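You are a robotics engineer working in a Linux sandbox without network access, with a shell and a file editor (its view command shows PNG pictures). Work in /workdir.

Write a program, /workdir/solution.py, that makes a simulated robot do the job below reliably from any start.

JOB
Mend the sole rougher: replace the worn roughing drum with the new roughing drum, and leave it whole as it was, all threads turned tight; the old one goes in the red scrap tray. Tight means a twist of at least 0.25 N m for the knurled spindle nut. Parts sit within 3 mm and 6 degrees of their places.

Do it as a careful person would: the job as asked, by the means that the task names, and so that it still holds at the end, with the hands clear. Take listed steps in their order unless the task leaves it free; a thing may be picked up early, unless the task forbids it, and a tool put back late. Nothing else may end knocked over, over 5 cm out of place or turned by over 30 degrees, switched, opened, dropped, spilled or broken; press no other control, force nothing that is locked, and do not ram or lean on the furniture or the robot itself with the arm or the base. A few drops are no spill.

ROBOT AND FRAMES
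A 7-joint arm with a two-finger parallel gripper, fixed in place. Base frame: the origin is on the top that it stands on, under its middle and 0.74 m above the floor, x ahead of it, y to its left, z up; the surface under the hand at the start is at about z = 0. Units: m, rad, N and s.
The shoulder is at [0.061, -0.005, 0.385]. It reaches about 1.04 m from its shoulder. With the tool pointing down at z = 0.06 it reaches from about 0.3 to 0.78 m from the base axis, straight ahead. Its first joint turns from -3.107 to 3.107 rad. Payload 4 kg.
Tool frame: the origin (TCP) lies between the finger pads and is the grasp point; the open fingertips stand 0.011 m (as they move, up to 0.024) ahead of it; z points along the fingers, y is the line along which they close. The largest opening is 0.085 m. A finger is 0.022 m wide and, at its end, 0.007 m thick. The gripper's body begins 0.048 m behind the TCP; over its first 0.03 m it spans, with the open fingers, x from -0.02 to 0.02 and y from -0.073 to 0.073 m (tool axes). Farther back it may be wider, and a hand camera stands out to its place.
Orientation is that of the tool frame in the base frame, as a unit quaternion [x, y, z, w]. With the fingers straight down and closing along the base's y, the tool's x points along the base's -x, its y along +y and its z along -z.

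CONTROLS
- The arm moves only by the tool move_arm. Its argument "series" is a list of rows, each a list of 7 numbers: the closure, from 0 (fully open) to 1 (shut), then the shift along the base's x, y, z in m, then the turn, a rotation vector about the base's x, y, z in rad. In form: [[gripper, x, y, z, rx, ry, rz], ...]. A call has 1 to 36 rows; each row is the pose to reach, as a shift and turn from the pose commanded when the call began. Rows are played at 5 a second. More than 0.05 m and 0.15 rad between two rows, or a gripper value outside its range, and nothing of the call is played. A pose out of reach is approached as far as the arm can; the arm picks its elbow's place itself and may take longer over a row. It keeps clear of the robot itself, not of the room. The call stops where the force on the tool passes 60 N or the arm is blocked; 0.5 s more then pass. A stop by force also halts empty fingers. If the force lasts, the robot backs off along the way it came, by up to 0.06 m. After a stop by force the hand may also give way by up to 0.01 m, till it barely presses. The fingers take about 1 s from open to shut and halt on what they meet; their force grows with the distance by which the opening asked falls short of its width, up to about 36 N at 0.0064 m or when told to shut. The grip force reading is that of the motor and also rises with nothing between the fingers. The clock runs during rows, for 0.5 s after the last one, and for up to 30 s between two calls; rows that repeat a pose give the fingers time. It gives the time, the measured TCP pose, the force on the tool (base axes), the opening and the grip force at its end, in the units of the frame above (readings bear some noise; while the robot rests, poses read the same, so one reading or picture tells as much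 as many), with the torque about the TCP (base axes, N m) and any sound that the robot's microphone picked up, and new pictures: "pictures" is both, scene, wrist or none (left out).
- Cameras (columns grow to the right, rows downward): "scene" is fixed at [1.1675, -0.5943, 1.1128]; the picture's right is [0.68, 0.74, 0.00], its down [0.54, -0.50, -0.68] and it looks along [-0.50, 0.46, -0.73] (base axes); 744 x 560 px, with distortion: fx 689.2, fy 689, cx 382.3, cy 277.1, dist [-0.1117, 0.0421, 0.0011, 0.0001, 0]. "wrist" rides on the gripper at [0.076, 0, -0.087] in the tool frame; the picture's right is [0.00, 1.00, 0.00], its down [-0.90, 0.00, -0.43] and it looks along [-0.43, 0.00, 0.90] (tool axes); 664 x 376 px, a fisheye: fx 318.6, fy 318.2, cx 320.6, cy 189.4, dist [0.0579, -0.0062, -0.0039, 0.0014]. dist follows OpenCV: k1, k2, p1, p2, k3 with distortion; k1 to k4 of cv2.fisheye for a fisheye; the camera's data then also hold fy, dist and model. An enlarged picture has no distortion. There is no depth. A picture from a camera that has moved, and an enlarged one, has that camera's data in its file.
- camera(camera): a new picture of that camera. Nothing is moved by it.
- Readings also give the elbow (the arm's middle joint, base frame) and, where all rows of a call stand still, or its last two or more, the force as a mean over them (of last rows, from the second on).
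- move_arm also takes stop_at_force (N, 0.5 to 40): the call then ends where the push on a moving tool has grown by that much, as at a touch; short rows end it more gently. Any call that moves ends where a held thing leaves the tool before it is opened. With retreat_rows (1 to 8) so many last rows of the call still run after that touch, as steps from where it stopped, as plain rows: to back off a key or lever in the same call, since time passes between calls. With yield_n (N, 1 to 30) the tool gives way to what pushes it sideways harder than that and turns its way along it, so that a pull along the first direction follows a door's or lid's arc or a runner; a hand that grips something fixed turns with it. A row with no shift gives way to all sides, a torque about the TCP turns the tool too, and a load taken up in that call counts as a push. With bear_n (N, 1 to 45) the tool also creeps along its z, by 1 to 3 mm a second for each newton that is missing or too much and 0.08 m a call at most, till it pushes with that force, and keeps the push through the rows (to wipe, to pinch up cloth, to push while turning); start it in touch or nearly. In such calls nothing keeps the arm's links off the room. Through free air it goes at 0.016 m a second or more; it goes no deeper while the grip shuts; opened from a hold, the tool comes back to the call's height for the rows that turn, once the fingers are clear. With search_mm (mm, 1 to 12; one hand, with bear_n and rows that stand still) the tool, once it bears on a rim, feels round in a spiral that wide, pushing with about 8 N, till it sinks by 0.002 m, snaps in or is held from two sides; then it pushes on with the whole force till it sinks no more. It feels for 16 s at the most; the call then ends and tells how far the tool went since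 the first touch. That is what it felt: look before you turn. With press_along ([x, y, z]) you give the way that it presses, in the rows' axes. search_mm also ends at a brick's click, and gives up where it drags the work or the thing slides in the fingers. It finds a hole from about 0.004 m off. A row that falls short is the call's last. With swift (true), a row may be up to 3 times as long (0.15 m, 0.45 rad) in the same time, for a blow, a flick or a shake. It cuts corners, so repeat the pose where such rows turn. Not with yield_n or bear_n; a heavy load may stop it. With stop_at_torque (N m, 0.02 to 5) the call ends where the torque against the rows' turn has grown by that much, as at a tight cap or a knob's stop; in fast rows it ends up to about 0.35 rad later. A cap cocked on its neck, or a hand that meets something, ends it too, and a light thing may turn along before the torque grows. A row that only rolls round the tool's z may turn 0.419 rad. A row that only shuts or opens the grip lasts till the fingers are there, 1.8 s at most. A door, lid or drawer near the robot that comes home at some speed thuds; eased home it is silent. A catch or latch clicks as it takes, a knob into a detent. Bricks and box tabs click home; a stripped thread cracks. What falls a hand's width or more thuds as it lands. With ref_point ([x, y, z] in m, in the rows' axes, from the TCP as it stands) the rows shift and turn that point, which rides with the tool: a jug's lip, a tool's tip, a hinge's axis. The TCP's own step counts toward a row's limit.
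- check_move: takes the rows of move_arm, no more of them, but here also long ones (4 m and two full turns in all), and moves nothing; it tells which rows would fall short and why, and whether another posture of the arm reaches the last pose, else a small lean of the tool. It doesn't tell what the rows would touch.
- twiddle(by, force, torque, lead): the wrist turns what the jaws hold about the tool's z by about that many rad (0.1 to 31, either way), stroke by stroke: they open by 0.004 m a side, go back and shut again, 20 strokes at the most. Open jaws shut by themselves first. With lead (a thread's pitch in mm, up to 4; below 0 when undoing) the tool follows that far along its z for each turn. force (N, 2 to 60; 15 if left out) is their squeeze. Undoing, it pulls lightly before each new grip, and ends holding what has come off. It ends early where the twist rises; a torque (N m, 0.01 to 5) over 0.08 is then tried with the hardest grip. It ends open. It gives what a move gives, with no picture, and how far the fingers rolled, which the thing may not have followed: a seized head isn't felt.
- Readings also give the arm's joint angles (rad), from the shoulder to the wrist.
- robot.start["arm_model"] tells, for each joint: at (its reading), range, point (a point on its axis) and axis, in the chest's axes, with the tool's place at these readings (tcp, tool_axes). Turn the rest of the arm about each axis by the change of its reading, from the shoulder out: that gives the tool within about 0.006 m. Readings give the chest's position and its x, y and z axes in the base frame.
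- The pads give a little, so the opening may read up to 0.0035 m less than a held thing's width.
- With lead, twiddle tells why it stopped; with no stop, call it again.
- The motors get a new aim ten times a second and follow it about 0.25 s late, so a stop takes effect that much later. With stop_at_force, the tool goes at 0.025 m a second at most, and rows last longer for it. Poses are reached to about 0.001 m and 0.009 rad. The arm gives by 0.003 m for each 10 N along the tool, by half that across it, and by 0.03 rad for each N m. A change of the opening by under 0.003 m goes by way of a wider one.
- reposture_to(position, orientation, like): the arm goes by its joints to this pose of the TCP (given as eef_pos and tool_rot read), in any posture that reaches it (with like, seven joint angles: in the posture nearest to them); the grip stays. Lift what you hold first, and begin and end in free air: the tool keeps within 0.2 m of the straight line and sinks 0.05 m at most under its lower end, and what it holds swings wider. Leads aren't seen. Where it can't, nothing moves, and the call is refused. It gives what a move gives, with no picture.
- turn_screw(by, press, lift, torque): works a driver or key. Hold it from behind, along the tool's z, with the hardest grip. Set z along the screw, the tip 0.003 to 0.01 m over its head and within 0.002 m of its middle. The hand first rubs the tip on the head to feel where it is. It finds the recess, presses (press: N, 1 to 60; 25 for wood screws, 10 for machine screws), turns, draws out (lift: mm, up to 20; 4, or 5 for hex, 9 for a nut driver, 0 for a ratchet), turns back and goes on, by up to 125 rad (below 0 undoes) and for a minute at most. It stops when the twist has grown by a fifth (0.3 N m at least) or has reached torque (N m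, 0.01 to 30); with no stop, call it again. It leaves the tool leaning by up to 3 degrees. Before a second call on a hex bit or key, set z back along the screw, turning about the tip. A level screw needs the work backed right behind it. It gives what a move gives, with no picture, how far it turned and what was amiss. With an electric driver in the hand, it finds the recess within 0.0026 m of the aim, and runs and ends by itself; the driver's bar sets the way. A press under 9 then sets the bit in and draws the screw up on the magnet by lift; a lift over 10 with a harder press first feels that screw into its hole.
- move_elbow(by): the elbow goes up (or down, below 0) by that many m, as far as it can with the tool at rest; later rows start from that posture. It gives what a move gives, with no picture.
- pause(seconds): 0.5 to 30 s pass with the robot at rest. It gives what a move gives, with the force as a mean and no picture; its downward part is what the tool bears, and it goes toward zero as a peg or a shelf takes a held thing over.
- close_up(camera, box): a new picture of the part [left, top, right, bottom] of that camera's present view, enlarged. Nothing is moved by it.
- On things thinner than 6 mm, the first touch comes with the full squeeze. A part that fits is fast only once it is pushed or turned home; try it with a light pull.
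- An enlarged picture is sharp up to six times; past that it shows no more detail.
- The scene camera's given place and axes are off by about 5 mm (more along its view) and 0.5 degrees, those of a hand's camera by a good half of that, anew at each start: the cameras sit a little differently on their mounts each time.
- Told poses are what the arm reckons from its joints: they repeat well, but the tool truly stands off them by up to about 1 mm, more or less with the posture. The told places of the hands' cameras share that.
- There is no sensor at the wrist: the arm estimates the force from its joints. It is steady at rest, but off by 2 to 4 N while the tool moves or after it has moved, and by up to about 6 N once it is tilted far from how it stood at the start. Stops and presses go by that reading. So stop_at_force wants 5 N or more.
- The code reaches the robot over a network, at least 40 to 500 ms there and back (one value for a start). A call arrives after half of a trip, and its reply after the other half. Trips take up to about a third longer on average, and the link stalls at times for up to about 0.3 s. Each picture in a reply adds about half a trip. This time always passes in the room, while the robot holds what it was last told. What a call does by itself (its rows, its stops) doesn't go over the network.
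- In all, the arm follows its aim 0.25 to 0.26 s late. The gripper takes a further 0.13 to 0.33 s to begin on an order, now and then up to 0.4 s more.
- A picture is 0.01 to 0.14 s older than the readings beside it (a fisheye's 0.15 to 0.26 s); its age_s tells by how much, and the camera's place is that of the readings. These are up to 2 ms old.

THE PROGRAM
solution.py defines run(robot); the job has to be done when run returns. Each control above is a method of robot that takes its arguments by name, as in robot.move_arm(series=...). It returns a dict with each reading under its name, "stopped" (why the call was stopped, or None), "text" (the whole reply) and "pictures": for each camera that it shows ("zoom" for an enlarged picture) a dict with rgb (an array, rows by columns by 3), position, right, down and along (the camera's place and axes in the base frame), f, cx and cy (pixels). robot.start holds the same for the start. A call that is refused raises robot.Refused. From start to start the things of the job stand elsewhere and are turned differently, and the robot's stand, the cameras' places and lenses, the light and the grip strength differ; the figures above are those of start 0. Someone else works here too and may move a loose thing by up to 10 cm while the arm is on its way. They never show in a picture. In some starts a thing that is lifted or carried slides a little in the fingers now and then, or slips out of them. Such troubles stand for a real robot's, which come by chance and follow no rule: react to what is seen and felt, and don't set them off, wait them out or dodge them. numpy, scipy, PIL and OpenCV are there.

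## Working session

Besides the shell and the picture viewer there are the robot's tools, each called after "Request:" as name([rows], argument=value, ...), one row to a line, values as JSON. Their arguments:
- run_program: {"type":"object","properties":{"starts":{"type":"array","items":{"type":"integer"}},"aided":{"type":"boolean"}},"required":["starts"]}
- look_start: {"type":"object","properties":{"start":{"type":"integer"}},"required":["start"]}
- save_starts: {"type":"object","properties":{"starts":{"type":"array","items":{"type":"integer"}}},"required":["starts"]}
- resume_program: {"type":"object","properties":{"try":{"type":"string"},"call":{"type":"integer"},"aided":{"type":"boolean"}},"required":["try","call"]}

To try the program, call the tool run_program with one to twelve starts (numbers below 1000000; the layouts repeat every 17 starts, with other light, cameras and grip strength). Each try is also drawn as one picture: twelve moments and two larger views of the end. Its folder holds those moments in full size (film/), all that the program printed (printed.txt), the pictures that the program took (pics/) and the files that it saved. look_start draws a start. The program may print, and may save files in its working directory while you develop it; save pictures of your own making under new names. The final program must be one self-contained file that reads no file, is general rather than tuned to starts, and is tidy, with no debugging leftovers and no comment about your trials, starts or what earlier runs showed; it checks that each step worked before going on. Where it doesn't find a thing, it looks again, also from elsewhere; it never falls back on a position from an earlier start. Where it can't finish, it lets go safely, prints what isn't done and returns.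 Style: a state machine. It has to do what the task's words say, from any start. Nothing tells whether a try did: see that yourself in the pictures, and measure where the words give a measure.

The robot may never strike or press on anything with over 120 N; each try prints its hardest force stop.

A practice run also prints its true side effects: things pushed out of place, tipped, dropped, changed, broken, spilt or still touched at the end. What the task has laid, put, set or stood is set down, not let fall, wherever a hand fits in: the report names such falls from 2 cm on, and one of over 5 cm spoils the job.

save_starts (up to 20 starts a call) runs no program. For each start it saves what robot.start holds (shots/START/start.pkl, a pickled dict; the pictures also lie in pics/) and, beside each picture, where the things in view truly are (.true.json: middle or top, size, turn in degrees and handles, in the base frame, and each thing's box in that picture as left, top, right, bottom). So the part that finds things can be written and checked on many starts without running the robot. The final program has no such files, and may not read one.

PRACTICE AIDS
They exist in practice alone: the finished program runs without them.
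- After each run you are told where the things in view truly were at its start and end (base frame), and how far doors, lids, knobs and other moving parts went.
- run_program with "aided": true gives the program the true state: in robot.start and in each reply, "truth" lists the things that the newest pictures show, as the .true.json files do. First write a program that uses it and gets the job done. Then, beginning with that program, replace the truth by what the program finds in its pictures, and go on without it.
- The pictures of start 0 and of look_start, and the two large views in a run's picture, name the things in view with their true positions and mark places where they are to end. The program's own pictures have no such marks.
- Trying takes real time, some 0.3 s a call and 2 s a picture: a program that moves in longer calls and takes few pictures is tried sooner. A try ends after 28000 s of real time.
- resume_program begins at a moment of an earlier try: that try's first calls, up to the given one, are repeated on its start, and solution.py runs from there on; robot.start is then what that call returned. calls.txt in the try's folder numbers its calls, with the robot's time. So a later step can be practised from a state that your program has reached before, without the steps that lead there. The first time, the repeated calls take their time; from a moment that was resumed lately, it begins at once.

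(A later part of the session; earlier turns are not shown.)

```bash
cd /workdir; grep -v '^  [0-9]* \(move_arm\|twiddle\|reposture\)' runs/013_start0/trace.txt | head -150
```

```text
STATE survey guard laid aside
  UNWIND
  UNWIND
  CAL [470.5  -4.7   0. ] -0.04 [2.8 2.5 4. ] [0.35, 0.24, 0.1] err=[ 0.5 -0.1 -0.1] lean=0.0/0 yaw=-0.0
  SURVEY tray [720.3  52.8  -0.7] leaflet [484.4 285.1   1.7] drum [ 632.9 -116.8   -1.3]
STATE choose guard laid aside
STATE approach guard laid aside
  SIGHT approach guard 0.87 err=[1.  0.  0.2] lean=0.2/0 yaw=-0.1
STATE grasp guard laid aside
  grip cost 0.01 [0.02, 0.54, 0.0, 1.94, 0.0, 0.67, -0.02]
STATE lift guard laid aside
STATE carry guard laid aside
  HELD carry guard True shift=[0.9 0.3 1.7] err=[-0.3 -0.  -1.9] lean=0.2/0 yaw=0.2
STATE lower guard laid aside
STATE release guard laid aside
  SIGHT release guard 0.83 err=[ 0.8 -0.6 -0.9] lean=0.0/0 yaw=-0.0
STATE choose guard laid aside
STATE approach spindle nut laid aside
  SIGHT approach spindle nut 0.70 err=[-0.8  0.1 -1.6] lean=0.3/0 yaw=-15.8
  SIGHT approach spindle nut 0.46 err=[ 1.   0.8 -0.2] lean=0.1/0 yaw=-1.5
  SIGHT approach spindle nut 0.53 err=[2.5 0.4 2.6] lean=0.5/0 yaw=-16.0
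  SIGHT approach spindle nut 0.60 err=[-0.4  0.6 -0.9] lean=0.4/0 yaw=-15.6
  SIGHT approach spindle nut 0.69 err=[-1.2  0.6 -2.3] lean=0.3/0 yaw=-18.0
  SIGHT approach spindle nut 0.62 err=[-0.6  0.9 -1.9] lean=0.3/0 yaw=-15.2
  SIGHT approach spindle nut 0.69 err=[-1.4  0.7 -2.4] lean=0.2/0 yaw=17.2
SETBACK State.APPROACH Setback('it does not keep still')
STATE hunt spindle nut laid aside
  FALLEN hunt spindle nut 0.68 err=[-0.1 -0.3  1.2] lean=7.2/0 yaw=-14.4
  FALLEN hunt spindle nut 0.56 err=[ 0.3 -0.4  1.1] lean=8.7/0 yaw=17.2
STATE choose spindle nut laid aside
STATE approach spindle nut laid aside
  SIGHT approach spindle nut 0.67 err=[-0.4 -1.2 -1.9] lean=9.9/0 yaw=17.3
  SIGHT approach spindle nut 0.51 err=[-1.  -2.4 -3.4] lean=8.4/0 yaw=17.3
STATE grasp spindle nut laid aside
  grip cost 0.51 [-0.01, 0.62, 0.0, 1.96, 0.0, 0.56, 0.94]
STATE unscrew spindle nut laid aside
STATE lift spindle nut laid aside
STATE carry spindle nut laid aside
  UNWIND
  HELD carry spindle nut True shift=[-3.7 -0.1 10.7] err=[-2.8  2.2 -3.8] lean=0.5/1 yaw=18.0
STATE lower spindle nut laid aside
STATE release spindle nut laid aside
  SIGHT release spindle nut 0.68 err=[-1.5  0.8 -1.9] lean=0.0/0 yaw=17.8
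STATE choose spindle nut laid aside
STATE approach clamp flange laid aside
  SIGHT approach clamp flange 0.71 err=[0.2 0.2 0.3] lean=0.3/0
STATE grasp clamp flange laid aside
  grip cost 0.08 [-0.01, 0.64, 0.0, 1.97, 0.0, 0.53, 0.01]
STATE lift clamp flange laid aside
STATE carry clamp flange laid aside
  HELD carry clamp flange True shift=[-1.7 -0.2  1.8] err=[-1.5 -0.6 -2. ] lean=1.4/0
STATE lower clamp flange laid aside
STATE release clamp flange laid aside
  SIGHT release clamp flange 0.67 err=[-0.2 -0.3 -0.5] lean=0.0/0
STATE choose clamp flange laid aside
STATE approach brass brush laid aside
  SIGHT approach brass brush 0.75 err=[-0.2  0.2 -0.9] lean=0.4/0
STATE grasp brass brush laid aside
  grip cost 0.00 [-0.01, 0.67, 0.0, 1.98, 0.0, 0.5, 0.01]
STATE lift brass brush laid aside
STATE carry brass brush laid aside
  HELD carry brass brush True shift=[-1.6 -0.6  2.5] err=[-1.6  0.7 -3.1] lean=0.5/0
STATE lower brass brush laid aside
STATE release brass brush laid aside
  SIGHT release brass brush 0.63 err=[-0.9  0.1 -1.7] lean=0.0/0
STATE choose brass brush laid aside
STATE approach spacer laid aside
  SIGHT approach spacer 0.74 err=[-0.   0.3  0.4] lean=0.4/0
STATE grasp spacer laid aside
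  grip cost 0.83 [-0.01, 0.73, 0.0, 1.99, 0.0, 0.43, 0.01]
STATE lift spacer laid aside
STATE carry spacer laid aside
  HELD carry spacer True shift=[-2.7 -0.5  2.7] err=[-2.4  1.4 -2.3] lean=1.5/1
STATE lower spacer laid aside
STATE release spacer laid aside
  SIGHT release spacer 0.79 err=[-1.   0.6 -1.3] lean=0.0/0
STATE choose spacer laid aside
STATE approach worn drum put in the scrap tray
  SIGHT approach worn drum 0.76 err=[ 0.6  0.1 -4.5] lean=0.2/0
STATE grasp worn drum put in the scrap tray
  grip cost 1.38 [0.36, 1.01, 0.0, 1.69, 0.62, 0.93, -2.7]
STATE lift worn drum put in the scrap tray
STATE carry worn drum put in the scrap tray
  UNWIND
  HELD carry worn drum True shift=[-8.9 -0.8  9.8] err=[-0.   2.1 -3.7] lean=0.7/7
  HELD carry worn drum True shift=[-1.9  0.1  1.6] err=[-0.8  2.6 -5.2] lean=0.2/7
STATE lower worn drum put in the scrap tray
STATE release worn drum put in the scrap tray
  SIGHT release worn drum 0.84 err=[ 0.1  1.3 -3.7] lean=0.0/0
STATE choose worn drum put in the scrap tray
STATE approach new drum fitted to the machine
  SIGHT approach new drum 0.85 err=[ 0.4  1.4 -2.3] lean=0.0/0
  SIGHT approach new drum 0.88 err=[ 0.7  1.4 -2. ] lean=0.0/0
STATE grasp new drum fitted to the machine
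  grip cost 0.35 [0.12, 1.2, 0.0, 1.33, 0.84, 0.88, -2.3]
STATE lift new drum fitted to the machine
STATE carry new drum fitted to the machine
  HELD carry new drum True shift=[-3.  -0.5  1.3] err=[ 1.4  1.5 -2.9] lean=1.2/0
STATE lower new drum fitted to the machine
  HELD lower new drum True shift=[-0.1  0.4  0.1] err=[ 0.5  2.  -2.3] lean=1.1/1
SETBACK State.LOWER Setback('it has not come to rest in its place')
STATE lift new drum fitted to the machine
STATE carry new drum fitted to the machine
  HELD carry new drum True shift=[0.2 1.  0.2] err=[ 1.5 -1.3 -2.6] lean=0.3/2
STATE lower new drum fitted to the machine
  HELD lower new drum True shift=[-0.   0.5 -0.3] err=[ 1.8 -1.3 -2.3] lean=0.4/2
SETBACK State.LOWER Setback('it has not come to rest in its place')
STATE lift new drum fitted to the machine
STATE carry new drum fitted to the machine
  UNWIND
SETBACK State.CARRY Dropped('it has left the fingers')
STATE hunt new drum fitted to the machine
  FALLEN hunt new drum 0.45 err=[-90.8  72.8 -17.4] lean=53.5/42
  FALLEN hunt new drum 0.29 err=[-73.3  54.9 -25.8] lean=87.2/42
  FALLEN hunt new drum 0.55 err=[ -4.5  11.  -15.5] lean=40.9/42
  FALLEN hunt new drum 0.32 err=[ -5.5   8.9 -15.3] lean=23.1/42
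  FALLEN hunt new drum 0.00 err=[-335.1  372.7  -29. ] lean=0.0/42
  UNWIND
  FALLEN hunt new drum 0.52 err=[-57.2 -63.8 -20.9] lean=46.1/42
  FALLEN hunt new drum 0.27 err=[-70.8 -43.3 -21.6] lean=90.1/42
  FALLEN hunt new drum 0.18 err=[-126.6   17.1  -21. ] lean=86.3/42
  FALLEN hunt new drum 0.63 err=[ 0.3 -0.6 -0.8] lean=41.6/42
  FALLEN hunt new drum 0.33 err=[  8.9  -0.1 -16.7] lean=19.2/42
  FALLEN hunt new drum 0.49 err=[-66.2  45.7 -11.5] lean=78.7/42
  FALLEN hunt new drum 0.30 err=[-81.2  47.2 -22.4] lean=91.2/42
  UNWIND
  UNWIND
SETBACK State.HUNT Setback('stopped in row 7: the arm was blocked (hand on something outside); the commanded pose is now the measured one')
STATE hunt new drum fitted to the machine
  FALLEN hunt new drum 0.65 err=[ 0.2  0.2 -1. ] lean=41.4/42
  FALLEN hunt new drum 0.29 err=[ -5.5   9.4 -17.5] lean=24.0/42
  FALLEN hunt new drum 0.50 err=[ -4.1  44.5 -21.2] lean=95.3/42
  FALLEN hunt new drum 0.29 err=[-14.9  38.9 -19.3] lean=89.7/42
  FALLEN hunt new drum 0.00 err=[-325.4  363.   -20.5] lean=90.0/42
  UNWIND
  FALLEN hunt new drum 0.55 err=[ 15.3 -38.8   0.3] lean=59.2/42
  FALLEN hunt new drum 0.24 err=[ -2.  -18.8 -24.8] lean=23.9/42
  FALLEN hunt new drum 0.59 err=[-100.   26.  -13.] lean=74.3/42
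  FALLEN hunt new drum 0.32 err=[-98.5  43.1 -22.1] lean=95.1/42
  FALLEN hunt new drum 0.64 err=[ 0.1  0.1 -1. ] lean=41.7/42
  FALLEN hunt new drum 0.33 err=[ -0.6   8.6 -24. ] lean=8.7/42
  UNWIND
  FALLEN hunt new drum 0.43 err=[-81.7  49.1 -26.9] lean=91.3/42
  FALLEN hunt new drum 0.28 err=[-96.   31.  -21.4] lean=91.6/42
  UNWIND
SETBACK State.HUNT Setback('stopped in row 9: the arm was blocked (hand on something outside); the commanded pose is now the measured one')
STATE hunt new drum fitted to the machine
  FALLEN hunt new drum 0.66 err=[ 0.3  0.3 -0.7] lean=41.9/42
  FALLEN hunt new drum 0.30 err=[  2.4  -7.3 -19.1] lean=33.6/42
  FALLEN hunt new drum 0.46 err=[ 14.6  30.8 -17.9] lean=92.3/42
```

View /workdir/runs/013_start0/film.png

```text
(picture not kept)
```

```bash
cd /workdir; cut -c1-330 runs/013_start0/trace.txt | sed -n 1,135p
```

```text
STATE survey guard laid aside
  UNWIND
  1 move_arm[1] t=2.2 p=[0.4294, -0.1653, 0.4005] F=[-0.7, -0.8, -0.2] w=0.0851 g=0.0 q=[0.26, 0.31, 0.93, 1.62, -0.26, 1.34, -2.44] 
  2 move_arm[1] t=3.0 p=[0.4294, -0.1653, 0.4005] F=[-0.1, -1.3, 0.1] w=0.0851 g=0.0 q=[0.26, 0.31, 0.93, 1.62, -0.26, 1.34, -2.44] 
  3 reposture_to[0] t=10.8 p=[0.4431, -0.1718, 0.3796] F=[-1.9, 0.5, -1.4] w=0.0851 g=0.1 q=[-0.4, 0.29, 0.02, 1.6, -0.0, 1.25, 0.0] 
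  4 move_arm[10] t=13.4 p=[0.4632, 0.0106, 0.3792] F=[0.8, -0.9, -0.7] w=0.0851 g=0.0 q=[0.1, 0.26, 0.1, 1.65, -0.02, 1.24, -1.54] 
  5 move_arm[2 wrist] t=14.4 p=[0.4635, 0.0102, 0.3795] F=[0.3, 0.3, -0.9] w=0.0851 g=0.1 q=[0.1, 0.26, 0.09, 1.65, -0.02, 1.24, -1.54] 
  6 move_arm[4] t=16.0 p=[0.4636, 0.0103, 0.2601] F=[-0.4, 0.2, -1.1] w=0.0851 g=0.0 q=[0.09, 0.4, 0.09, 1.87, -0.04, 0.87, -1.52] 
  7 move_arm[2 wrist] t=16.9 p=[0.4637, 0.0106, 0.2605] F=[-1.2, -0.4, -0.4] w=0.0851 g=0.1 q=[0.09, 0.4, 0.09, 1.87, -0.04, 0.87, -1.52] 
  8 move_arm[14] t=20.3 p=[0.4634, 0.0105, 0.2604] F=[0.0, -0.5, -1.1] w=0.0851 g=0.1 q=[-0.2, 0.42, -0.31, 1.87, 0.16, 0.87, -0.16] 
  9 move_arm[2 wrist] t=21.3 p=[0.4634, 0.0105, 0.2604] F=[-0.6, -0.6, -1.6] w=0.0851 g=0.1 q=[-0.2, 0.42, -0.31, 1.87, 0.16, 0.87, -0.16] 
  10 move_arm[14] t=24.7 p=[0.4637, 0.0108, 0.2598] F=[-1.8, -0.4, -0.7] w=0.0851 g=0.0 q=[-0.48, 0.51, -0.73, 1.85, 0.42, 0.94, 1.17] 
  11 move_arm[2 wrist] t=25.7 p=[0.4637, 0.0108, 0.2602] F=[-1.7, -1.3, -0.6] w=0.0851 g=0.1 q=[-0.48, 0.51, -0.73, 1.85, 0.42, 0.94, 1.17] 
  UNWIND
  12 move_arm[4] t=27.2 p=[0.4632, 0.0111, 0.3806] F=[0.3, 1.1, -3.7] w=0.0851 g=0.0 q=[-0.56, 0.36, -0.8, 1.63, 0.27, 1.27, 1.3] 
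  13 move_arm[1] t=28.0 p=[0.4633, 0.011, 0.3802] F=[-0.7, 0.8, -2.6] w=0.0851 g=0.0 q=[-0.56, 0.36, -0.8, 1.62, 0.27, 1.27, 1.3] 
  14 reposture_to[0] t=32.5 p=[0.4797, 0.0114, 0.3802] F=[-0.7, -0.7, -1.2] w=0.0851 g=0.0 q=[0.0, 0.29, -0.02, 1.6, 0.0, 1.25, 0.0] 
  15 move_arm[14] t=35.8 p=[0.4631, 0.0107, 0.3801] F=[-0.5, -0.4, -1.2] w=0.0851 g=0.1 q=[-0.2, 0.27, -0.29, 1.64, 0.08, 1.24, 1.49] 
  16 move_arm[2 wrist] t=36.8 p=[0.4633, 0.0109, 0.38] F=[-0.8, -0.7, -0.5] w=0.0851 g=0.1 q=[-0.2, 0.27, -0.29, 1.64, 0.08, 1.24, 1.49] 
  17 move_arm[14] t=40.2 p=[0.4635, 0.011, 0.3796] F=[-0.8, 0.5, -1.0] w=0.0851 g=0.0 q=[-0.0, 0.26, -0.03, 1.64, 0.0, 1.24, -0.0] 
  18 move_arm[2 both] t=41.1 p=[0.4636, 0.0108, 0.3797] F=[-0.5, 0.3, -2.1] w=0.0851 g=0.1 q=[-0.0, 0.26, -0.03, 1.64, 0.0, 1.24, 0.0] 
  CAL [470.5  -4.7   0. ] -0.04 [2.8 2.5 4. ] [0.35, 0.24, 0.1] err=[ 0.5 -0.1 -0.1] lean=0.0/0 yaw=-0.0
  SURVEY tray [720.3  52.8  -0.7] leaflet [484.4 285.1   1.7] drum [ 632.9 -116.8   -1.3]
STATE choose guard laid aside
STATE approach guard laid aside
  19 move_arm[3] t=47.1 p=[0.4703, 0.0067, 0.3092] F=[-0.9, -0.3, -1.5] w=0.0317 g=0.1 q=[-0.0, 0.35, -0.02, 1.77, 0.01, 1.03, -0.02] 
  20 move_arm[1] t=47.8 p=[0.4703, 0.0067, 0.3094] F=[-0.3, -0.7, -1.7] w=0.0317 g=0.1 q=[-0.0, 0.35, -0.02, 1.77, 0.01, 1.03, -0.02] 
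  21 move_arm[2 wrist] t=48.8 p=[0.4703, 0.0067, 0.3093] F=[-0.4, -0.9, -2.4] w=0.0317 g=0.1 q=[-0.0, 0.35, -0.02, 1.77, 0.01, 1.03, -0.02] 
  SIGHT approach guard 0.87 err=[1.  0.  0.2] lean=0.2/0 yaw=-0.1
STATE grasp guard laid aside
  grip cost 0.01 [0.02, 0.54, 0.0, 1.94, 0.0, 0.67, -0.02]
  22 move_arm[3] t=50.0 p=[0.4703, 0.0071, 0.2181] F=[-1.4, -0.1, -1.2] w=0.0317 g=0.1 q=[0.0, 0.49, -0.02, 1.9, 0.01, 0.76, -0.03] 
  23 move_arm[6] t=51.8 p=[0.4705, 0.0069, 0.189] F=[0.2, 0.8, -1.0] w=0.0317 g=0.1 q=[0.0, 0.54, -0.02, 1.93, 0.02, 0.67, -0.03] 
  24 move_arm[3] t=53.7 p=[0.4702, 0.0069, 0.1887] F=[0.2, 0.9, -0.7] w=0.0141 g=27.8 q=[0.0, 0.54, -0.02, 1.93, 0.01, 0.67, -0.03] 
STATE lift guard laid aside
  25 move_arm[10] t=56.3 p=[0.4702, 0.0069, 0.3274] F=[-1.7, 0.1, -4.2] w=0.0141 g=28.3 q=[-0.0, 0.32, -0.02, 1.73, 0.01, 1.09, -0.02] 
STATE carry guard laid aside
  26 move_arm[9] t=58.9 p=[0.3993, -0.1529, 0.2096] F=[-2.0, 0.8, -2.8] w=0.0141 g=27.9 q=[-0.37, 0.44, 0.07, 2.04, -0.04, 0.67, 0.47] 
  27 move_arm[2 wrist] t=59.8 p=[0.3996, -0.1529, 0.21] F=[-1.3, 1.1, -2.7] w=0.0141 g=28.3 q=[-0.37, 0.44, 0.07, 2.04, -0.04, 0.67, 0.47] 
  HELD carry guard True shift=[0.9 0.3 1.7] err=[-0.3 -0.  -1.9] lean=0.2/0 yaw=0.2
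STATE lower guard laid aside
  28 move_arm[1] t=60.7 p=[0.3999, -0.153, 0.1999] F=[-0.9, 0.5, -2.6] w=0.0141 g=28.4 q=[-0.38, 0.46, 0.07, 2.05, -0.04, 0.64, 0.47] 
  29 move_arm[2] t=61.8 p=[0.4004, -0.1535, 0.1686] F=[0.4, 0.4, -2.8] w=0.0141 g=27.9 q=[-0.38, 0.53, 0.06, 2.07, -0.05, 0.55, 0.48] 
  30 move_arm[5] t=63.5 p=[0.4004, -0.1534, 0.1549] F=[0.0, -1.1, -2.0] w=0.0141 g=28.2 q=[-0.39, 0.56, 0.05, 2.08, -0.06, 0.5, 0.48] ["stopped in row 5: the force on the tool changed by as much as was asked; the commanded pose now lies on the row's line, as far along as the tool got"]
STATE release guard laid aside
  31 move_arm[3] t=65.0 p=[0.4004, -0.1534, 0.1548] F=[0.0, 1.8, -1.3] w=0.0284 g=0.0 q=[-0.39, 0.56, 0.05, 2.08, -0.06, 0.5, 0.48] 
  32 move_arm[2] t=66.0 p=[0.4002, -0.1535, 0.1747] F=[-0.8, -0.1, -1.7] w=0.0284 g=0.1 q=[-0.38, 0.52, 0.06, 2.07, -0.05, 0.56, 0.48] 
  33 move_arm[2] t=67.0 p=[0.4006, -0.1531, 0.2249] F=[0.9, -0.9, -1.9] w=0.0284 g=0.1 q=[-0.37, 0.41, 0.07, 2.02, -0.04, 0.72, 0.47] 
  34 move_arm[2 wrist] t=67.9 p=[0.4007, -0.1533, 0.2244] F=[0.4, -0.1, -1.9] w=0.0284 g=0.1 q=[-0.38, 0.41, 0.07, 2.01, -0.04, 0.73, 0.47] 
  SIGHT release guard 0.83 err=[ 0.8 -0.6 -0.9] lean=0.0/0 yaw=-0.0
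STATE choose guard laid aside
STATE approach spindle nut laid aside
  35 move_arm[6] t=69.9 p=[0.4709, -0.005, 0.2759] F=[-1.8, -0.5, -1.9] w=0.0543 g=0.1 q=[0.01, 0.39, 0.03, 1.83, -0.01, 0.93, 0.03] 
  36 move_arm[1] t=70.7 p=[0.4706, -0.0052, 0.2755] F=[-1.0, 0.4, -1.6] w=0.0543 g=0.0 q=[0.0, 0.39, 0.03, 1.83, -0.02, 0.93, 0.03] 
  37 move_arm[2 wrist] t=71.6 p=[0.4706, -0.0052, 0.2755] F=[-0.5, 0.5, -1.9] w=0.0543 g=0.1 q=[0.0, 0.39, 0.03, 1.83, -0.02, 0.93, 0.03] 
  SIGHT approach spindle nut 0.70 err=[-0.8  0.1 -1.6] lean=0.3/0 yaw=-15.8
  38 move_arm[1] t=72.5 p=[0.4706, -0.0052, 0.2755] F=[-0.2, 0.3, -1.3] w=0.0543 g=0.1 q=[0.0, 0.39, 0.03, 1.83, -0.02, 0.93, 0.03] 
  39 move_arm[3] t=73.9 p=[0.47, -0.0046, 0.273] F=[-2.0, -0.1, -1.5] w=0.0543 g=0.1 q=[0.06, 0.39, 0.09, 1.84, -0.04, 0.92, -0.22] 
  40 move_arm[1] t=74.6 p=[0.4698, -0.0048, 0.2733] F=[-1.5, 0.7, -1.3] w=0.0543 g=0.1 q=[0.05, 0.39, 0.09, 1.84, -0.04, 0.92, -0.22] 
  41 move_arm[2 wrist] t=75.6 p=[0.4699, -0.0049, 0.2733] F=[-1.6, 0.8, -0.7] w=0.0543 g=0.0 q=[0.05, 0.39, 0.09, 1.84, -0.04, 0.92, -0.22] 
  SIGHT approach spindle nut 0.46 err=[ 1.   0.8 -0.2] lean=0.1/0 yaw=-1.5
  42 move_arm[1] t=76.4 p=[0.4699, -0.0049, 0.2734] F=[-1.1, 0.2, -1.0] w=0.0543 g=0.1 q=[0.05, 0.39, 0.09, 1.84, -0.04, 0.92, -0.22] 
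  43 move_arm[3] t=77.6 p=[0.4707, -0.0052, 0.2748] F=[0.5, 0.2, -1.8] w=0.0543 g=0.0 q=[0.01, 0.39, 0.04, 1.83, -0.02, 0.92, 0.0] 
  44 move_arm[1] t=78.4 p=[0.4706, -0.0051, 0.2749] F=[0.4, -0.4, -2.2] w=0.0543 g=0.1 q=[0.01, 0.39, 0.04, 1.83, -0.02, 0.92, 0.0] 
  45 move_arm[2 wrist] t=79.3 p=[0.4706, -0.0051, 0.2749] F=[1.0, -0.5, -1.7] w=0.0543 g=0.1 q=[0.01, 0.39, 0.04, 1.83, -0.02, 0.92, 0.0] 
  SIGHT approach spindle nut 0.53 err=[2.5 0.4 2.6] lean=0.5/0 yaw=-16.0
  46 move_arm[1] t=80.2 p=[0.4706, -0.0051, 0.2749] F=[0.6, -0.6, -1.7] w=0.0543 g=0.1 q=[0.01, 0.39, 0.04, 1.83, -0.02, 0.92, 0.0] 
  47 move_arm[3] t=81.4 p=[0.4708, -0.0052, 0.2783] F=[-0.9, -0.7, -2.2] w=0.0543 g=0.0 q=[0.05, 0.38, 0.09, 1.83, -0.04, 0.93, -0.22] 
  48 move_arm[1] t=82.2 p=[0.4707, -0.0051, 0.2782] F=[0.4, 0.1, -2.6] w=0.0543 g=0.0 q=[0.05, 0.38, 0.09, 1.83, -0.04, 0.93, -0.22] 
  49 move_arm[2 wrist] t=83.1 p=[0.4707, -0.0051, 0.2781] F=[0.4, -0.1, -1.8] w=0.0543 g=0.1 q=[0.05, 0.38, 0.09, 1.83, -0.04, 0.93, -0.22] 
  SIGHT approach spindle nut 0.60 err=[-0.4  0.6 -0.9] lean=0.4/0 yaw=-15.6
  50 move_arm[3] t=84.3 p=[0.4701, -0.0045, 0.1941] F=[-0.8, 0.7, -0.6] w=0.0543 g=0.1 q=[0.04, 0.53, 0.08, 1.93, -0.06, 0.69, -0.2] 
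  51 move_arm[2 wrist] t=85.3 p=[0.4702, -0.0047, 0.1947] F=[-0.4, 0.4, -1.7] w=0.0543 g=0.0 q=[0.04, 0.53, 0.08, 1.93, -0.06, 0.68, -0.2] 
  SIGHT approach spindle nut 0.69 err=[-1.2  0.6 -2.3] lean=0.3/0 yaw=-18.0
  52 move_arm[3] t=86.6 p=[0.4704, -0.0052, 0.2744] F=[-1.6, -0.7, -3.5] w=0.0543 g=0.0 q=[0.05, 0.39, 0.09, 1.83, -0.04, 0.92, -0.21] 
  53 move_arm[1] t=87.3 p=[0.4707, -0.0046, 0.2729] F=[-0.6, -0.3, -3.6] w=0.0543 g=0.1 q=[0.06, 0.39, 0.1, 1.83, -0.05, 0.92, -0.25] 
  54 move_arm[1] t=88.1 p=[0.4706, -0.0049, 0.2729] F=[-0.5, -1.7, -2.1] w=0.0543 g=0.2 q=[0.06, 0.39, 0.1, 1.83, -0.05, 0.92, -0.25] 
  55 move_arm[2 wrist] t=89.0 p=[0.4706, -0.0049, 0.2729] F=[-0.3, -1.1, -1.9] w=0.0543 g=0.1 q=[0.06, 0.39, 0.1, 1.83, -0.05, 0.92, -0.25] 
  SIGHT approach spindle nut 0.62 err=[-0.6  0.9 -1.9] lean=0.3/0 yaw=-15.2
  56 move_arm[3] t=90.3 p=[0.4705, -0.0045, 0.1921] F=[-1.1, 0.0, -2.5] w=0.0543 g=0.0 q=[0.04, 0.53, 0.08, 1.93, -0.06, 0.68, -0.19] 
  57 move_arm[2 wrist] t=91.3 p=[0.4706, -0.0045, 0.1933] F=[-0.8, 0.2, -2.7] w=0.0543 g=0.1 q=[0.04, 0.53, 0.08, 1.94, -0.06, 0.68, -0.19] 
  SIGHT approach spindle nut 0.69 err=[-1.4  0.7 -2.4] lean=0.2/0 yaw=17.2
  58 move_arm[3] t=92.7 p=[0.4704, -0.0043, 0.2744] F=[-0.2, 0.1, -1.5] w=0.0543 g=0.0 q=[0.05, 0.39, 0.09, 1.83, -0.04, 0.92, -0.21] 
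SETBACK State.APPROACH Setback('it does not keep still')
STATE hunt spindle nut laid aside
  59 move_arm[3] t=94.4 p=[0.4699, -0.0049, 0.2735] F=[-0.8, 1.4, -2.3] w=0.0664 g=0.0 q=[0.05, 0.39, 0.09, 1.84, -0.04, 0.92, -0.21] 
  60 move_arm[5] t=96.0 p=[0.4703, -0.0047, 0.3431] F=[-1.2, -0.4, -2.2] w=0.0664 g=0.1 q=[0.05, 0.3, 0.09, 1.71, -0.03, 1.13, -0.22] 
  61 move_arm[8] t=98.2 p=[0.4708, -0.0044, 0.38] F=[-2.8, 0.8, -2.4] w=0.0851 g=0.0 q=[0.18, 0.27, 0.26, 1.64, -0.07, 1.24, -1.13] 
  62 move_arm[2 wrist] t=99.1 p=[0.4703, -0.0051, 0.3796] F=[-0.9, 1.2, -0.9] w=0.0851 g=0.0 q=[0.18, 0.27, 0.26, 1.64, -0.07, 1.24, -1.12] 
  63 move_arm[20] t=103.7 p=[0.4705, -0.005, 0.3793] F=[0.2, 0.6, -0.6] w=0.0851 g=0.0 q=[-0.11, 0.28, -0.13, 1.62, 0.04, 1.24, 1.06] 
  64 move_arm[1] t=104.5 p=[0.4705, -0.0047, 0.3793] F=[-0.5, -0.5, -2.6] w=0.0851 g=0.1 q=[-0.13, 0.28, -0.14, 1.62, 0.04, 1.24, 1.16] 
  65 move_arm[2 both] t=105.5 p=[0.4705, -0.0047, 0.3792] F=[-1.0, -0.3, -3.5] w=0.0851 g=0.1 q=[-0.13, 0.28, -0.14, 1.62, 0.04, 1.25, 1.16] 
  FALLEN hunt spindle nut 0.68 err=[-0.1 -0.3  1.2] lean=7.2/0 yaw=-14.4
  66 move_arm[5] t=127.6 p=[0.4697, -0.0048, 0.2484] F=[-0.7, 1.5, -1.2] w=0.0851 g=0.1 q=[-0.13, 0.44, -0.16, 1.86, 0.09, 0.85, 1.22] 
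  67 move_arm[2 wrist] t=128.6 p=[0.4696, -0.0051, 0.2488] F=[-0.8, 0.1, -0.9] w=0.0851 g=0.1 q=[-0.13, 0.44, -0.16, 1.86, 0.09, 0.85, 1.22] 
  68 move_arm[11] t=131.4 p=[0.4696, -0.0059, 0.2488] F=[1.2, 0.3, -3.0] w=0.0851 g=0.1 q=[0.11, 0.43, 0.17, 1.88, -0.09, 0.84, 0.09] 
  69 move_arm[2 wrist] t=132.3 p=[0.4696, -0.0058, 0.2488] F=[-0.1, -0.7, -2.4] w=0.0851 g=0.1 q=[0.11, 0.43, 0.17, 1.88, -0.09, 0.84, 0.09] 
  70 move_arm[11] t=135.2 p=[0.4695, -0.0056, 0.2484] F=[-1.8, 0.6, -2.8] w=0.0851 g=0.1 q=[0.36, 0.46, 0.52, 1.89, -0.29, 0.87, -1.01] 
  71 move_arm[2 wrist] t=136.1 p=[0.4695, -0.0055, 0.2483] F=[-2.3, 0.3, -2.1] w=0.0851 g=0.1 q=[0.36, 0.46, 0.52, 1.89, -0.29, 0.87, -1.01] 
  FALLEN hunt spindle nut 0.56 err=[ 0.3 -0.4  1.1] lean=8.7/0 yaw=17.2
STATE choose spindle nut laid aside
STATE approach spindle nut laid aside
  72 move_arm[19] t=167.8 p=[0.4802, 0.0123, 0.2751] F=[-1.7, 0.3, -3.5] w=0.0543 g=0.1 q=[0.11, 0.46, -0.01, 1.72, 0.15, 1.05, 0.74] 
  73 move_arm[1] t=168.6 p=[0.4802, 0.0124, 0.2751] F=[-1.5, 0.3, -3.1] w=0.0543 g=0.1 q=[0.11, 0.46, -0.01, 1.72, 0.15, 1.05, 0.74] 
  74 move_arm[2 wrist] t=169.6 p=[0.4802, 0.0124, 0.2751] F=[-1.0, 0.1, -3.8] w=0.0543 g=0.0 q=[0.11, 0.46, -0.01, 1.72, 0.15, 1.05, 0.74] 
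  SIGHT approach spindle nut 0.67 err=[-0.4 -1.2 -1.9] lean=9.9/0 yaw=17.3
  75 move_arm[3] t=170.8 p=[0.4751, 0.0022, 0.192] F=[-0.9, -0.3, -1.8] w=0.0543 g=0.2 q=[0.1, 0.6, 0.0, 1.81, 0.17, 0.86, 0.72] 
  76 move_arm[2 wrist] t=171.8 p=[0.4749, 0.0023, 0.1926] F=[-0.5, -0.8, -2.0] w=0.0543 g=0.0 q=[0.1, 0.6, 0.0, 1.81, 0.17, 0.85, 0.72] 
  SIGHT approach spindle nut 0.51 err=[-1.  -2.4 -3.4] lean=8.4/0 yaw=17.3
STATE grasp spindle nut laid aside
  grip cost 0.51 [-0.01, 0.62, 0.0, 1.96, 0.0, 0.56, 0.94]
  77 move_arm[2] t=172.9 p=[0.4703, -0.0049, 0.1818] F=[-1.3, -1.7, -0.8] w=0.0543 g=0.1 q=[-0.08, 0.56, -0.09, 1.94, 0.08, 0.65, 0.87] 
  78 move_arm[6] t=174.7 p=[0.4707, -0.0046, 0.1521] F=[-0.4, -0.5, 0.3] w=0.0543 g=0.0 q=[-0.07, 0.62, -0.08, 1.96, 0.09, 0.56, 0.86] 
STATE unscrew spindle nut laid aside
  79 twiddle[0] t=252.4 p=[0.4701, -0.005, 0.1569] F=[-0.4, -2.1, -1.6] w=0.0557 g=0.0 q=[-0.62, 0.85, -0.95, 1.94, 0.93, 0.86, 2.88] ['fingers rolled: -15.359', 'strokes: 6']
  80 twiddle[0] t=324.3 p=[0.47, -0.0052, 0.1615] F=[-2.5, -1.9, -1.6] w=0.0557 g=0.0 q=[-0.64, 0.86, -0.99, 1.93, 0.94, 0.9, 2.88] ['fingers rolled: -12.566', 'strokes: 5']
  81 twiddle[0] t=393.6 p=[0.4698, -0.0044, 0.1699] F=[-1.4, 0.9, -3.9] w=0.0381 g=35.9 q=[-0.62, 0.84, -0.99, 1.93, 0.93, 0.92, 2.86] ['fingers rolled: -12.566', 'strokes: 5', 'stopped: it has come off its thread and is still held']
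  82 move_arm[3] t=394.8 p=[0.4698, -0.0044, 0.1698] F=[-1.0, 0.0, -3.5] w=0.0381 g=36.1 q=[-0.62, 0.84, -0.99, 1.93, 0.93, 0.92, 2.86] 
STATE lift spindle nut laid aside
  83 move_arm[2] t=395.7 p=[0.4695, -0.0047, 0.2006] F=[-2.4, 0.1, -3.6] w=0.0381 g=35.8 q=[-0.66, 0.79, -1.04, 1.9, 0.86, 0.98, 2.91] 
STATE carry spindle nut laid aside
  UNWIND
  84 move_arm[7] t=397.7 p=[0.4697, -0.0042, 0.4083] F=[-0.4, -1.5, -4.8] w=0.0381 g=35.8 q=[-0.83, 0.74, -1.6, 1.53, 0.76, 1.63, 2.97] 
  85 move_arm[1] t=398.5 p=[0.4698, -0.0042, 0.408] F=[-2.0, -1.6, -2.0] w=0.0381 g=35.4 q=[-0.83, 0.74, -1.59, 1.53, 0.76, 1.63, 2.97] 
  86 reposture_to[0] t=407.8 p=[0.4801, -0.0049, 0.4073] F=[-0.4, -0.9, -3.6] w=0.0381 g=35.4 q=[-0.04, 0.28, -0.04, 1.52, 0.01, 1.34, -0.0] 
  87 move_arm[13] t=411.0 p=[0.5602, -0.1751, 0.0823] F=[-1.7, 0.2, -1.8] w=0.0381 g=35.6 q=[-0.29, 0.92, 0.09, 1.56, -0.12, 0.66, 0.01] 
  88 move_arm[2 wrist] t=411.9 p=[0.5604, -0.1744, 0.0824] F=[-1.8, -1.1, -2.4] w=0.0381 g=35.9 q=[-0.28, 0.92, 0.09, 1.56, -0.12, 0.66, 0.01] 
  HELD carry spindle nut True shift=[-3.7 -0.1 10.7] err=[-2.8  2.2 -3.8] lean=0.5/1 yaw=18.0
STATE lower spindle nut laid aside
  89 move_arm[1] t=412.9 p=[0.5638, -0.1763, 0.081] F=[-2.7, -0.9, -1.8] w=0.0381 g=35.6 q=[-0.29, 0.93, 0.09, 1.53, -0.12, 0.69, 0.01] 
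  90 move_arm[2] t=413.9 p=[0.5635, -0.1764, 0.0499] F=[-2.4, -1.5, -1.8] w=0.0381 g=35.7 q=[-0.29, 0.99, 0.08, 1.53, -0.12, 0.63, 0.02] 
  91 move_arm[5] t=415.8 p=[0.5641, -0.1767, 0.0346] F=[-0.6, 0.1, -1.4] w=0.0381 g=35.8 q=[-0.3, 1.02, 0.08, 1.52, -0.13, 0.61, 0.02] ["stopped in row 5: the force on the tool changed by as much as was asked; the commanded pose now lies on the row's line, as far along as the tool got"]
STATE release spindle nut laid aside
  92 move_arm[3] t=417.5 p=[0.564, -0.1766, 0.0346] F=[-1.4, -0.4, -2.9] w=0.0499 g=0.2 q=[-0.3, 1.02, 0.08, 1.52, -0.13, 0.6, 0.02] 
  93 move_arm[2] t=418.5 p=[0.5637, -0.1768, 0.0544] F=[-1.5, 0.1, -1.9] w=0.0499 g=0.0 q=[-0.29, 0.98, 0.08, 1.53, -0.12, 0.64, 0.02] 
```

```bash
cd /workdir; cut -c1-260 runs/013_start0/trace.txt | awk '/STATE approach worn drum/{p=1} p{print} /STATE hunt new drum/{if(p)exit}'
```

```text
STATE approach worn drum put in the scrap tray
  144 move_arm[18] t=492.4 p=[0.4904, 0.0692, 0.1685] F=[-2.8, -1.5, -0.4] w=0.07 g=0.0 q=[0.9, 0.99, 0.77, 1.55, -0.13, 1.13, -2.05] 
  145 move_arm[1] t=493.1 p=[0.4905, 0.0689, 0.1689] F=[-3.2, -2.3, -1.8] w=0.07 g=0.2 q=[0.9, 0.99, 0.77, 1.55, -0.13, 1.13, -2.05] 
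  146 move_arm[2 wrist] t=494.1 p=[0.4905, 0.0689, 0.1689] F=[-3.3, -1.8, -1.6] w=0.07 g=0.0 q=[0.9, 0.99, 0.77, 1.55, -0.13, 1.13, -2.05] 
  SIGHT approach worn drum 0.76 err=[ 0.6  0.1 -4.5] lean=0.2/0
STATE grasp worn drum put in the scrap tray
  grip cost 1.38 [0.36, 1.01, 0.0, 1.69, 0.62, 0.93, -2.7]
  147 move_arm[3] t=495.4 p=[0.477, 0.0194, 0.0948] F=[-1.9, 0.0, 0.3] w=0.07 g=0.1 q=[0.82, 1.09, 0.73, 1.68, -0.17, 0.88, -2.01] 
  148 move_arm[6] t=497.2 p=[0.4717, 0.0027, 0.0704] F=[-3.1, -1.0, 0.3] w=0.07 g=0.0 q=[0.79, 1.13, 0.71, 1.71, -0.18, 0.81, -2.0] 
  149 move_arm[3] t=498.9 p=[0.4719, 0.0028, 0.0706] F=[-1.7, -0.7, -0.9] w=0.0513 g=20.7 q=[0.79, 1.13, 0.71, 1.71, -0.18, 0.81, -2.0] 
STATE lift worn drum put in the scrap tray
  150 move_arm[9] t=501.3 p=[0.4721, 0.0032, 0.2005] F=[-3.2, -0.6, -2.1] w=0.0513 g=21.5 q=[0.86, 0.88, 0.83, 1.71, -0.07, 1.03, -1.95] 
STATE carry worn drum put in the scrap tray
  UNWIND
  151 move_arm[8] t=503.6 p=[0.4722, 0.0029, 0.4227] F=[-2.1, -0.8, 0.1] w=0.0504 g=19.3 q=[0.92, 0.58, 0.97, 1.41, 0.11, 1.55, -1.84] 
  152 move_arm[1] t=504.4 p=[0.4725, 0.0028, 0.4224] F=[-2.2, -0.6, -0.6] w=0.0504 g=19.3 q=[0.92, 0.58, 0.97, 1.41, 0.11, 1.55, -1.84] 
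  153 reposture_to[0] t=510.8 p=[0.48, 0.0026, 0.4223] F=[-2.6, 1.0, -3.6] w=0.0504 g=19.1 q=[0.02, 0.27, 0.02, 1.49, -0.01, 1.39, 0.01] 
  154 move_arm[12] t=513.7 p=[0.717, 0.0592, 0.172] F=[-3.2, 0.0, -1.2] w=0.0504 g=18.6 q=[0.58, 1.03, 0.48, 1.22, 0.26, 0.85, -1.56] 
  155 move_arm[1] t=514.5 p=[0.7164, 0.0598, 0.1719] F=[-3.3, 1.7, -0.5] w=0.0504 g=18.9 q=[0.59, 1.03, 0.48, 1.22, 0.26, 0.85, -1.56] 
  156 move_arm[2 wrist] t=515.4 p=[0.7164, 0.0598, 0.1719] F=[-2.3, 1.1, -0.4] w=0.0504 g=19.2 q=[0.59, 1.03, 0.48, 1.22, 0.26, 0.85, -1.56] 
  HELD carry worn drum True shift=[-8.9 -0.8  9.8] err=[-0.   2.1 -3.7] lean=0.7/7
  157 move_arm[3] t=516.8 p=[0.7193, 0.0577, 0.1054] F=[-2.6, 0.3, -2.1] w=0.0504 g=18.5 q=[0.56, 1.14, 0.45, 1.21, 0.27, 0.77, -1.62] 
  158 move_arm[2 wrist] t=517.7 p=[0.7192, 0.0576, 0.1049] F=[-2.9, -0.1, -1.8] w=0.0504 g=18.8 q=[0.56, 1.14, 0.45, 1.21, 0.27, 0.77, -1.62] 
  HELD carry worn drum True shift=[-1.9  0.1  1.6] err=[-0.8  2.6 -5.2] lean=0.2/7
STATE lower worn drum put in the scrap tray
  159 move_arm[1] t=518.7 p=[0.7186, 0.0588, 0.0902] F=[-1.5, -0.6, -1.7] w=0.0504 g=19.2 q=[0.56, 1.18, 0.46, 1.18, 0.25, 0.78, -1.65] 
  160 move_arm[2] t=519.6 p=[0.7193, 0.0577, 0.0602] F=[-1.4, 1.0, -0.6] w=0.0504 g=18.7 q=[0.56, 1.23, 0.46, 1.17, 0.25, 0.74, -1.67] 
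  161 move_arm[5] t=521.5 p=[0.7196, 0.0577, 0.0451] F=[-1.5, -1.0, -0.2] w=0.0504 g=19.6 q=[0.56, 1.26, 0.46, 1.16, 0.24, 0.73, -1.68] ["stopped in row 5: the force on the tool changed by as much as was asked; the commanded pose now lies on the row's line, as
STATE release worn drum put in the scrap tray
  162 move_arm[3] t=523.0 p=[0.7187, 0.0586, 0.0451] F=[-1.3, -0.1, -1.2] w=0.066 g=0.0 q=[0.56, 1.26, 0.46, 1.16, 0.24, 0.73, -1.68] 
  163 move_arm[3] t=524.2 p=[0.7127, 0.0678, 0.0618] F=[-1.5, -0.9, -1.3] w=0.066 g=0.0 q=[0.58, 1.23, 0.46, 1.18, 0.24, 0.75, -1.68] 
  164 move_arm[2] t=525.1 p=[0.7003, 0.0929, 0.1039] F=[-2.9, -0.6, -1.2] w=0.066 g=0.0 q=[0.64, 1.15, 0.47, 1.21, 0.24, 0.81, -1.68] 
  165 move_arm[2 wrist] t=526.1 p=[0.7002, 0.0928, 0.1031] F=[-0.9, -1.5, -1.2] w=0.066 g=0.0 q=[0.64, 1.15, 0.47, 1.2, 0.24, 0.81, -1.68] 
  SIGHT release worn drum 0.84 err=[ 0.1  1.3 -3.7] lean=0.0/0
STATE choose worn drum put in the scrap tray
STATE approach new drum fitted to the machine
  166 move_arm[5] t=527.8 p=[0.6314, -0.0403, 0.1263] F=[-1.1, 0.2, -0.9] w=0.07 g=0.2 q=[0.52, 1.08, 0.56, 1.35, 0.13, 0.91, -1.83] 
  167 move_arm[1] t=528.5 p=[0.6309, -0.0404, 0.1257] F=[-2.8, -1.7, -0.3] w=0.07 g=0.0 q=[0.52, 1.08, 0.56, 1.34, 0.13, 0.91, -1.83] 
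  168 move_arm[2 wrist] t=529.5 p=[0.6309, -0.0404, 0.1257] F=[-2.4, -1.7, 0.0] w=0.07 g=0.0 q=[0.52, 1.08, 0.56, 1.34, 0.13, 0.91, -1.83] 
  SIGHT approach new drum 0.85 err=[ 0.4  1.4 -2.3] lean=0.0/0
  169 move_arm[3] t=530.7 p=[0.6323, -0.0864, 0.061] F=[-2.5, -1.4, -0.2] w=0.07 g=0.0 q=[0.44, 1.2, 0.56, 1.35, 0.12, 0.77, -1.83] 
  170 move_arm[2 wrist] t=531.7 p=[0.6326, -0.0863, 0.0618] F=[-2.5, -1.6, -0.7] w=0.07 g=0.1 q=[0.44, 1.19, 0.56, 1.36, 0.12, 0.77, -1.83] 
  SIGHT approach new drum 0.88 err=[ 0.7  1.4 -2. ] lean=0.0/0
STATE grasp new drum fitted to the machine
  grip cost 0.35 [0.12, 1.2, 0.0, 1.33, 0.84, 0.88, -2.3]
  171 move_arm[1] t=532.5 p=[0.6333, -0.0914, 0.0531] F=[-2.4, -0.7, -0.4] w=0.07 g=0.2 q=[0.44, 1.21, 0.56, 1.35, 0.12, 0.75, -1.83] 
  172 move_arm[6] t=534.3 p=[0.6334, -0.1096, 0.0286] F=[-2.4, -0.1, 0.9] w=0.07 g=0.0 q=[0.4, 1.26, 0.56, 1.34, 0.11, 0.7, -1.82] 
  173 move_arm[3] t=536.5 p=[0.6336, -0.1094, 0.0287] F=[-0.8, 0.5, 2.5] w=0.0528 g=30.6 q=[0.4, 1.26, 0.56, 1.34, 0.12, 0.7, -1.82] 
STATE lift new drum fitted to the machine
  174 move_arm[4] t=537.9 p=[0.6336, -0.1083, 0.0834] F=[-2.6, 0.1, -1.9] w=0.0528 g=31.3 q=[0.4, 1.15, 0.55, 1.37, 0.15, 0.77, -1.8] 
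STATE carry new drum fitted to the machine
  175 move_arm[9] t=540.2 p=[0.4724, 0.0029, 0.2004] F=[-2.5, -0.4, 0.9] w=0.0528 g=30.9 q=[0.77, 0.83, 0.66, 1.7, 0.07, 1.03, -2.09] 
  176 move_arm[2 wrist] t=541.2 p=[0.4724, 0.0028, 0.2004] F=[-3.1, -0.1, 1.5] w=0.0528 g=31.0 q=[0.77, 0.83, 0.66, 1.71, 0.07, 1.03, -2.09] 
  HELD carry new drum True shift=[-3.  -0.5  1.3] err=[ 1.4  1.5 -2.9] lean=1.2/0
STATE lower new drum fitted to the machine
  177 move_arm[1] t=542.1 p=[0.4718, 0.0021, 0.191] F=[-1.7, -0.4, -0.6] w=0.0528 g=31.1 q=[0.77, 0.86, 0.66, 1.7, 0.07, 1.03, -2.11] 
  178 move_arm[20] t=544.6 p=[0.472, 0.0028, 0.1539] F=[-1.7, 0.8, 1.0] w=0.0528 g=31.6 q=[0.75, 0.93, 0.63, 1.7, 0.05, 0.96, -2.14] ["stopped in row 10: the force on the tool changed by as much as was asked; the commanded pose now lies on the row's line, as f
  179 move_arm[18] t=545.6 p=[0.4719, 0.0027, 0.154] F=[-1.3, 1.0, -1.9] w=0.0528 g=31.0 q=[0.75, 0.92, 0.63, 1.71, 0.05, 0.96, -2.14] ["stopped in row 2: the force on the tool changed by as much as was asked; the commanded pose now lies on the row's line, as 
  180 move_arm[2 wrist] t=546.6 p=[0.472, 0.0026, 0.154] F=[-1.8, 2.4, -1.6] w=0.0528 g=31.6 q=[0.75, 0.92, 0.63, 1.71, 0.05, 0.96, -2.14] 
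  HELD lower new drum True shift=[-0.1  0.4  0.1] err=[ 0.5  2.  -2.3] lean=1.1/1
SETBACK State.LOWER Setback('it has not come to rest in its place')
STATE lift new drum fitted to the machine
  181 move_arm[4] t=548.0 p=[0.4717, 0.0013, 0.2041] F=[-1.6, -0.8, -2.4] w=0.0528 g=30.9 q=[0.77, 0.83, 0.66, 1.69, 0.08, 1.05, -2.11] 
STATE carry new drum fitted to the machine
  182 move_arm[20] t=552.7 p=[0.4172, -0.003, 0.2056] F=[-1.6, -0.1, -3.0] w=0.0528 g=30.9 q=[-0.11, 0.71, -0.11, 1.65, 0.02, 1.24, 0.07] 
  183 move_arm[18] t=556.9 p=[0.4726, -0.0109, 0.2026] F=[-0.3, 0.6, -4.5] w=0.0528 g=31.1 q=[-0.87, 0.94, -0.81, 1.65, 0.07, 1.05, 1.95] 
  184 move_arm[2 wrist] t=558.1 p=[0.4726, -0.0116, 0.2026] F=[-1.2, 1.1, -4.0] w=0.0528 g=31.2 q=[-0.87, 0.94, -0.82, 1.65, 0.07, 1.05, 1.96] 
  HELD carry new drum True shift=[0.2 1.  0.2] err=[ 1.5 -1.3 -2.6] lean=0.3/2
STATE lower new drum fitted to the machine
  185 move_arm[1] t=558.9 p=[0.4701, -0.0108, 0.1913] F=[-0.2, 0.6, -4.3] w=0.0528 g=30.9 q=[-0.87, 0.96, -0.81, 1.67, 0.08, 1.02, 1.96] 
  186 move_arm[20] t=560.9 p=[0.4692, -0.0102, 0.1687] F=[-0.8, 1.0, -1.6] w=0.0528 g=31.1 q=[-0.86, 1.0, -0.79, 1.68, 0.1, 0.98, 1.97] ["stopped in row 7: the force on the tool changed by as much as was asked; the commanded pose now lies on the row's line, as
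  187 move_arm[20] t=561.9 p=[0.4695, -0.0106, 0.1687] F=[-0.1, 1.2, -2.3] w=0.0528 g=31.4 q=[-0.86, 1.0, -0.79, 1.68, 0.1, 0.98, 1.97] ["stopped in row 2: the force on the tool changed by as much as was asked; the commanded pose now lies on the row's line, as
  188 move_arm[2 wrist] t=562.9 p=[0.4694, -0.0105, 0.1687] F=[-0.3, 0.5, -3.2] w=0.0528 g=31.4 q=[-0.86, 1.0, -0.79, 1.68, 0.1, 0.98, 1.97] 
  HELD lower new drum True shift=[-0.   0.5 -0.3] err=[ 1.8 -1.3 -2.3] lean=0.4/2
SETBACK State.LOWER Setback('it has not come to rest in its place')
STATE lift new drum fitted to the machine
  189 move_arm[3] t=564.1 p=[0.47, -0.0108, 0.2031] F=[0.1, -0.5, -5.9] w=0.0528 g=30.8 q=[-0.87, 0.94, -0.82, 1.66, 0.07, 1.05, 1.95] 
STATE carry new drum fitted to the machine
  UNWIND
  190 move_arm[8] t=566.3 p=[0.4699, -0.0108, 0.4248] F=[0.2, 0.2, -6.3] w=0.0528 g=31.4 q=[-0.92, 0.65, -0.96, 1.36, -0.1, 1.56, 1.82] 
  191 move_arm[1] t=567.1 p=[0.4699, -0.0107, 0.4246] F=[0.0, 1.0, -4.0] w=0.0528 g=31.0 q=[-0.92, 0.65, -0.96, 1.36, -0.1, 1.56, 1.82] 
  192 reposture_to[0] t=572.6 p=[0.4796, -0.0081, 0.4142] F=[-2.0, 1.0, -2.7] w=0.0464 g=0.0 q=[-0.1, 0.23, -0.08, 1.57, 0.01, 1.28, 0.17] ['heard: thud, thud', 'stopped: the held thing left the tool; the commanded pose is now the measured one']
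  193 move_arm[15] t=576.2 p=[0.4713, -0.0122, 0.2035] F=[0.4, -0.9, -3.9] w=0.0464 g=0.0 q=[-0.74, 0.85, -0.56, 1.66, -0.17, 1.07, 2.18] 
SETBACK State.CARRY Dropped('it has left the fingers')
STATE hunt new drum fitted to the machine
```

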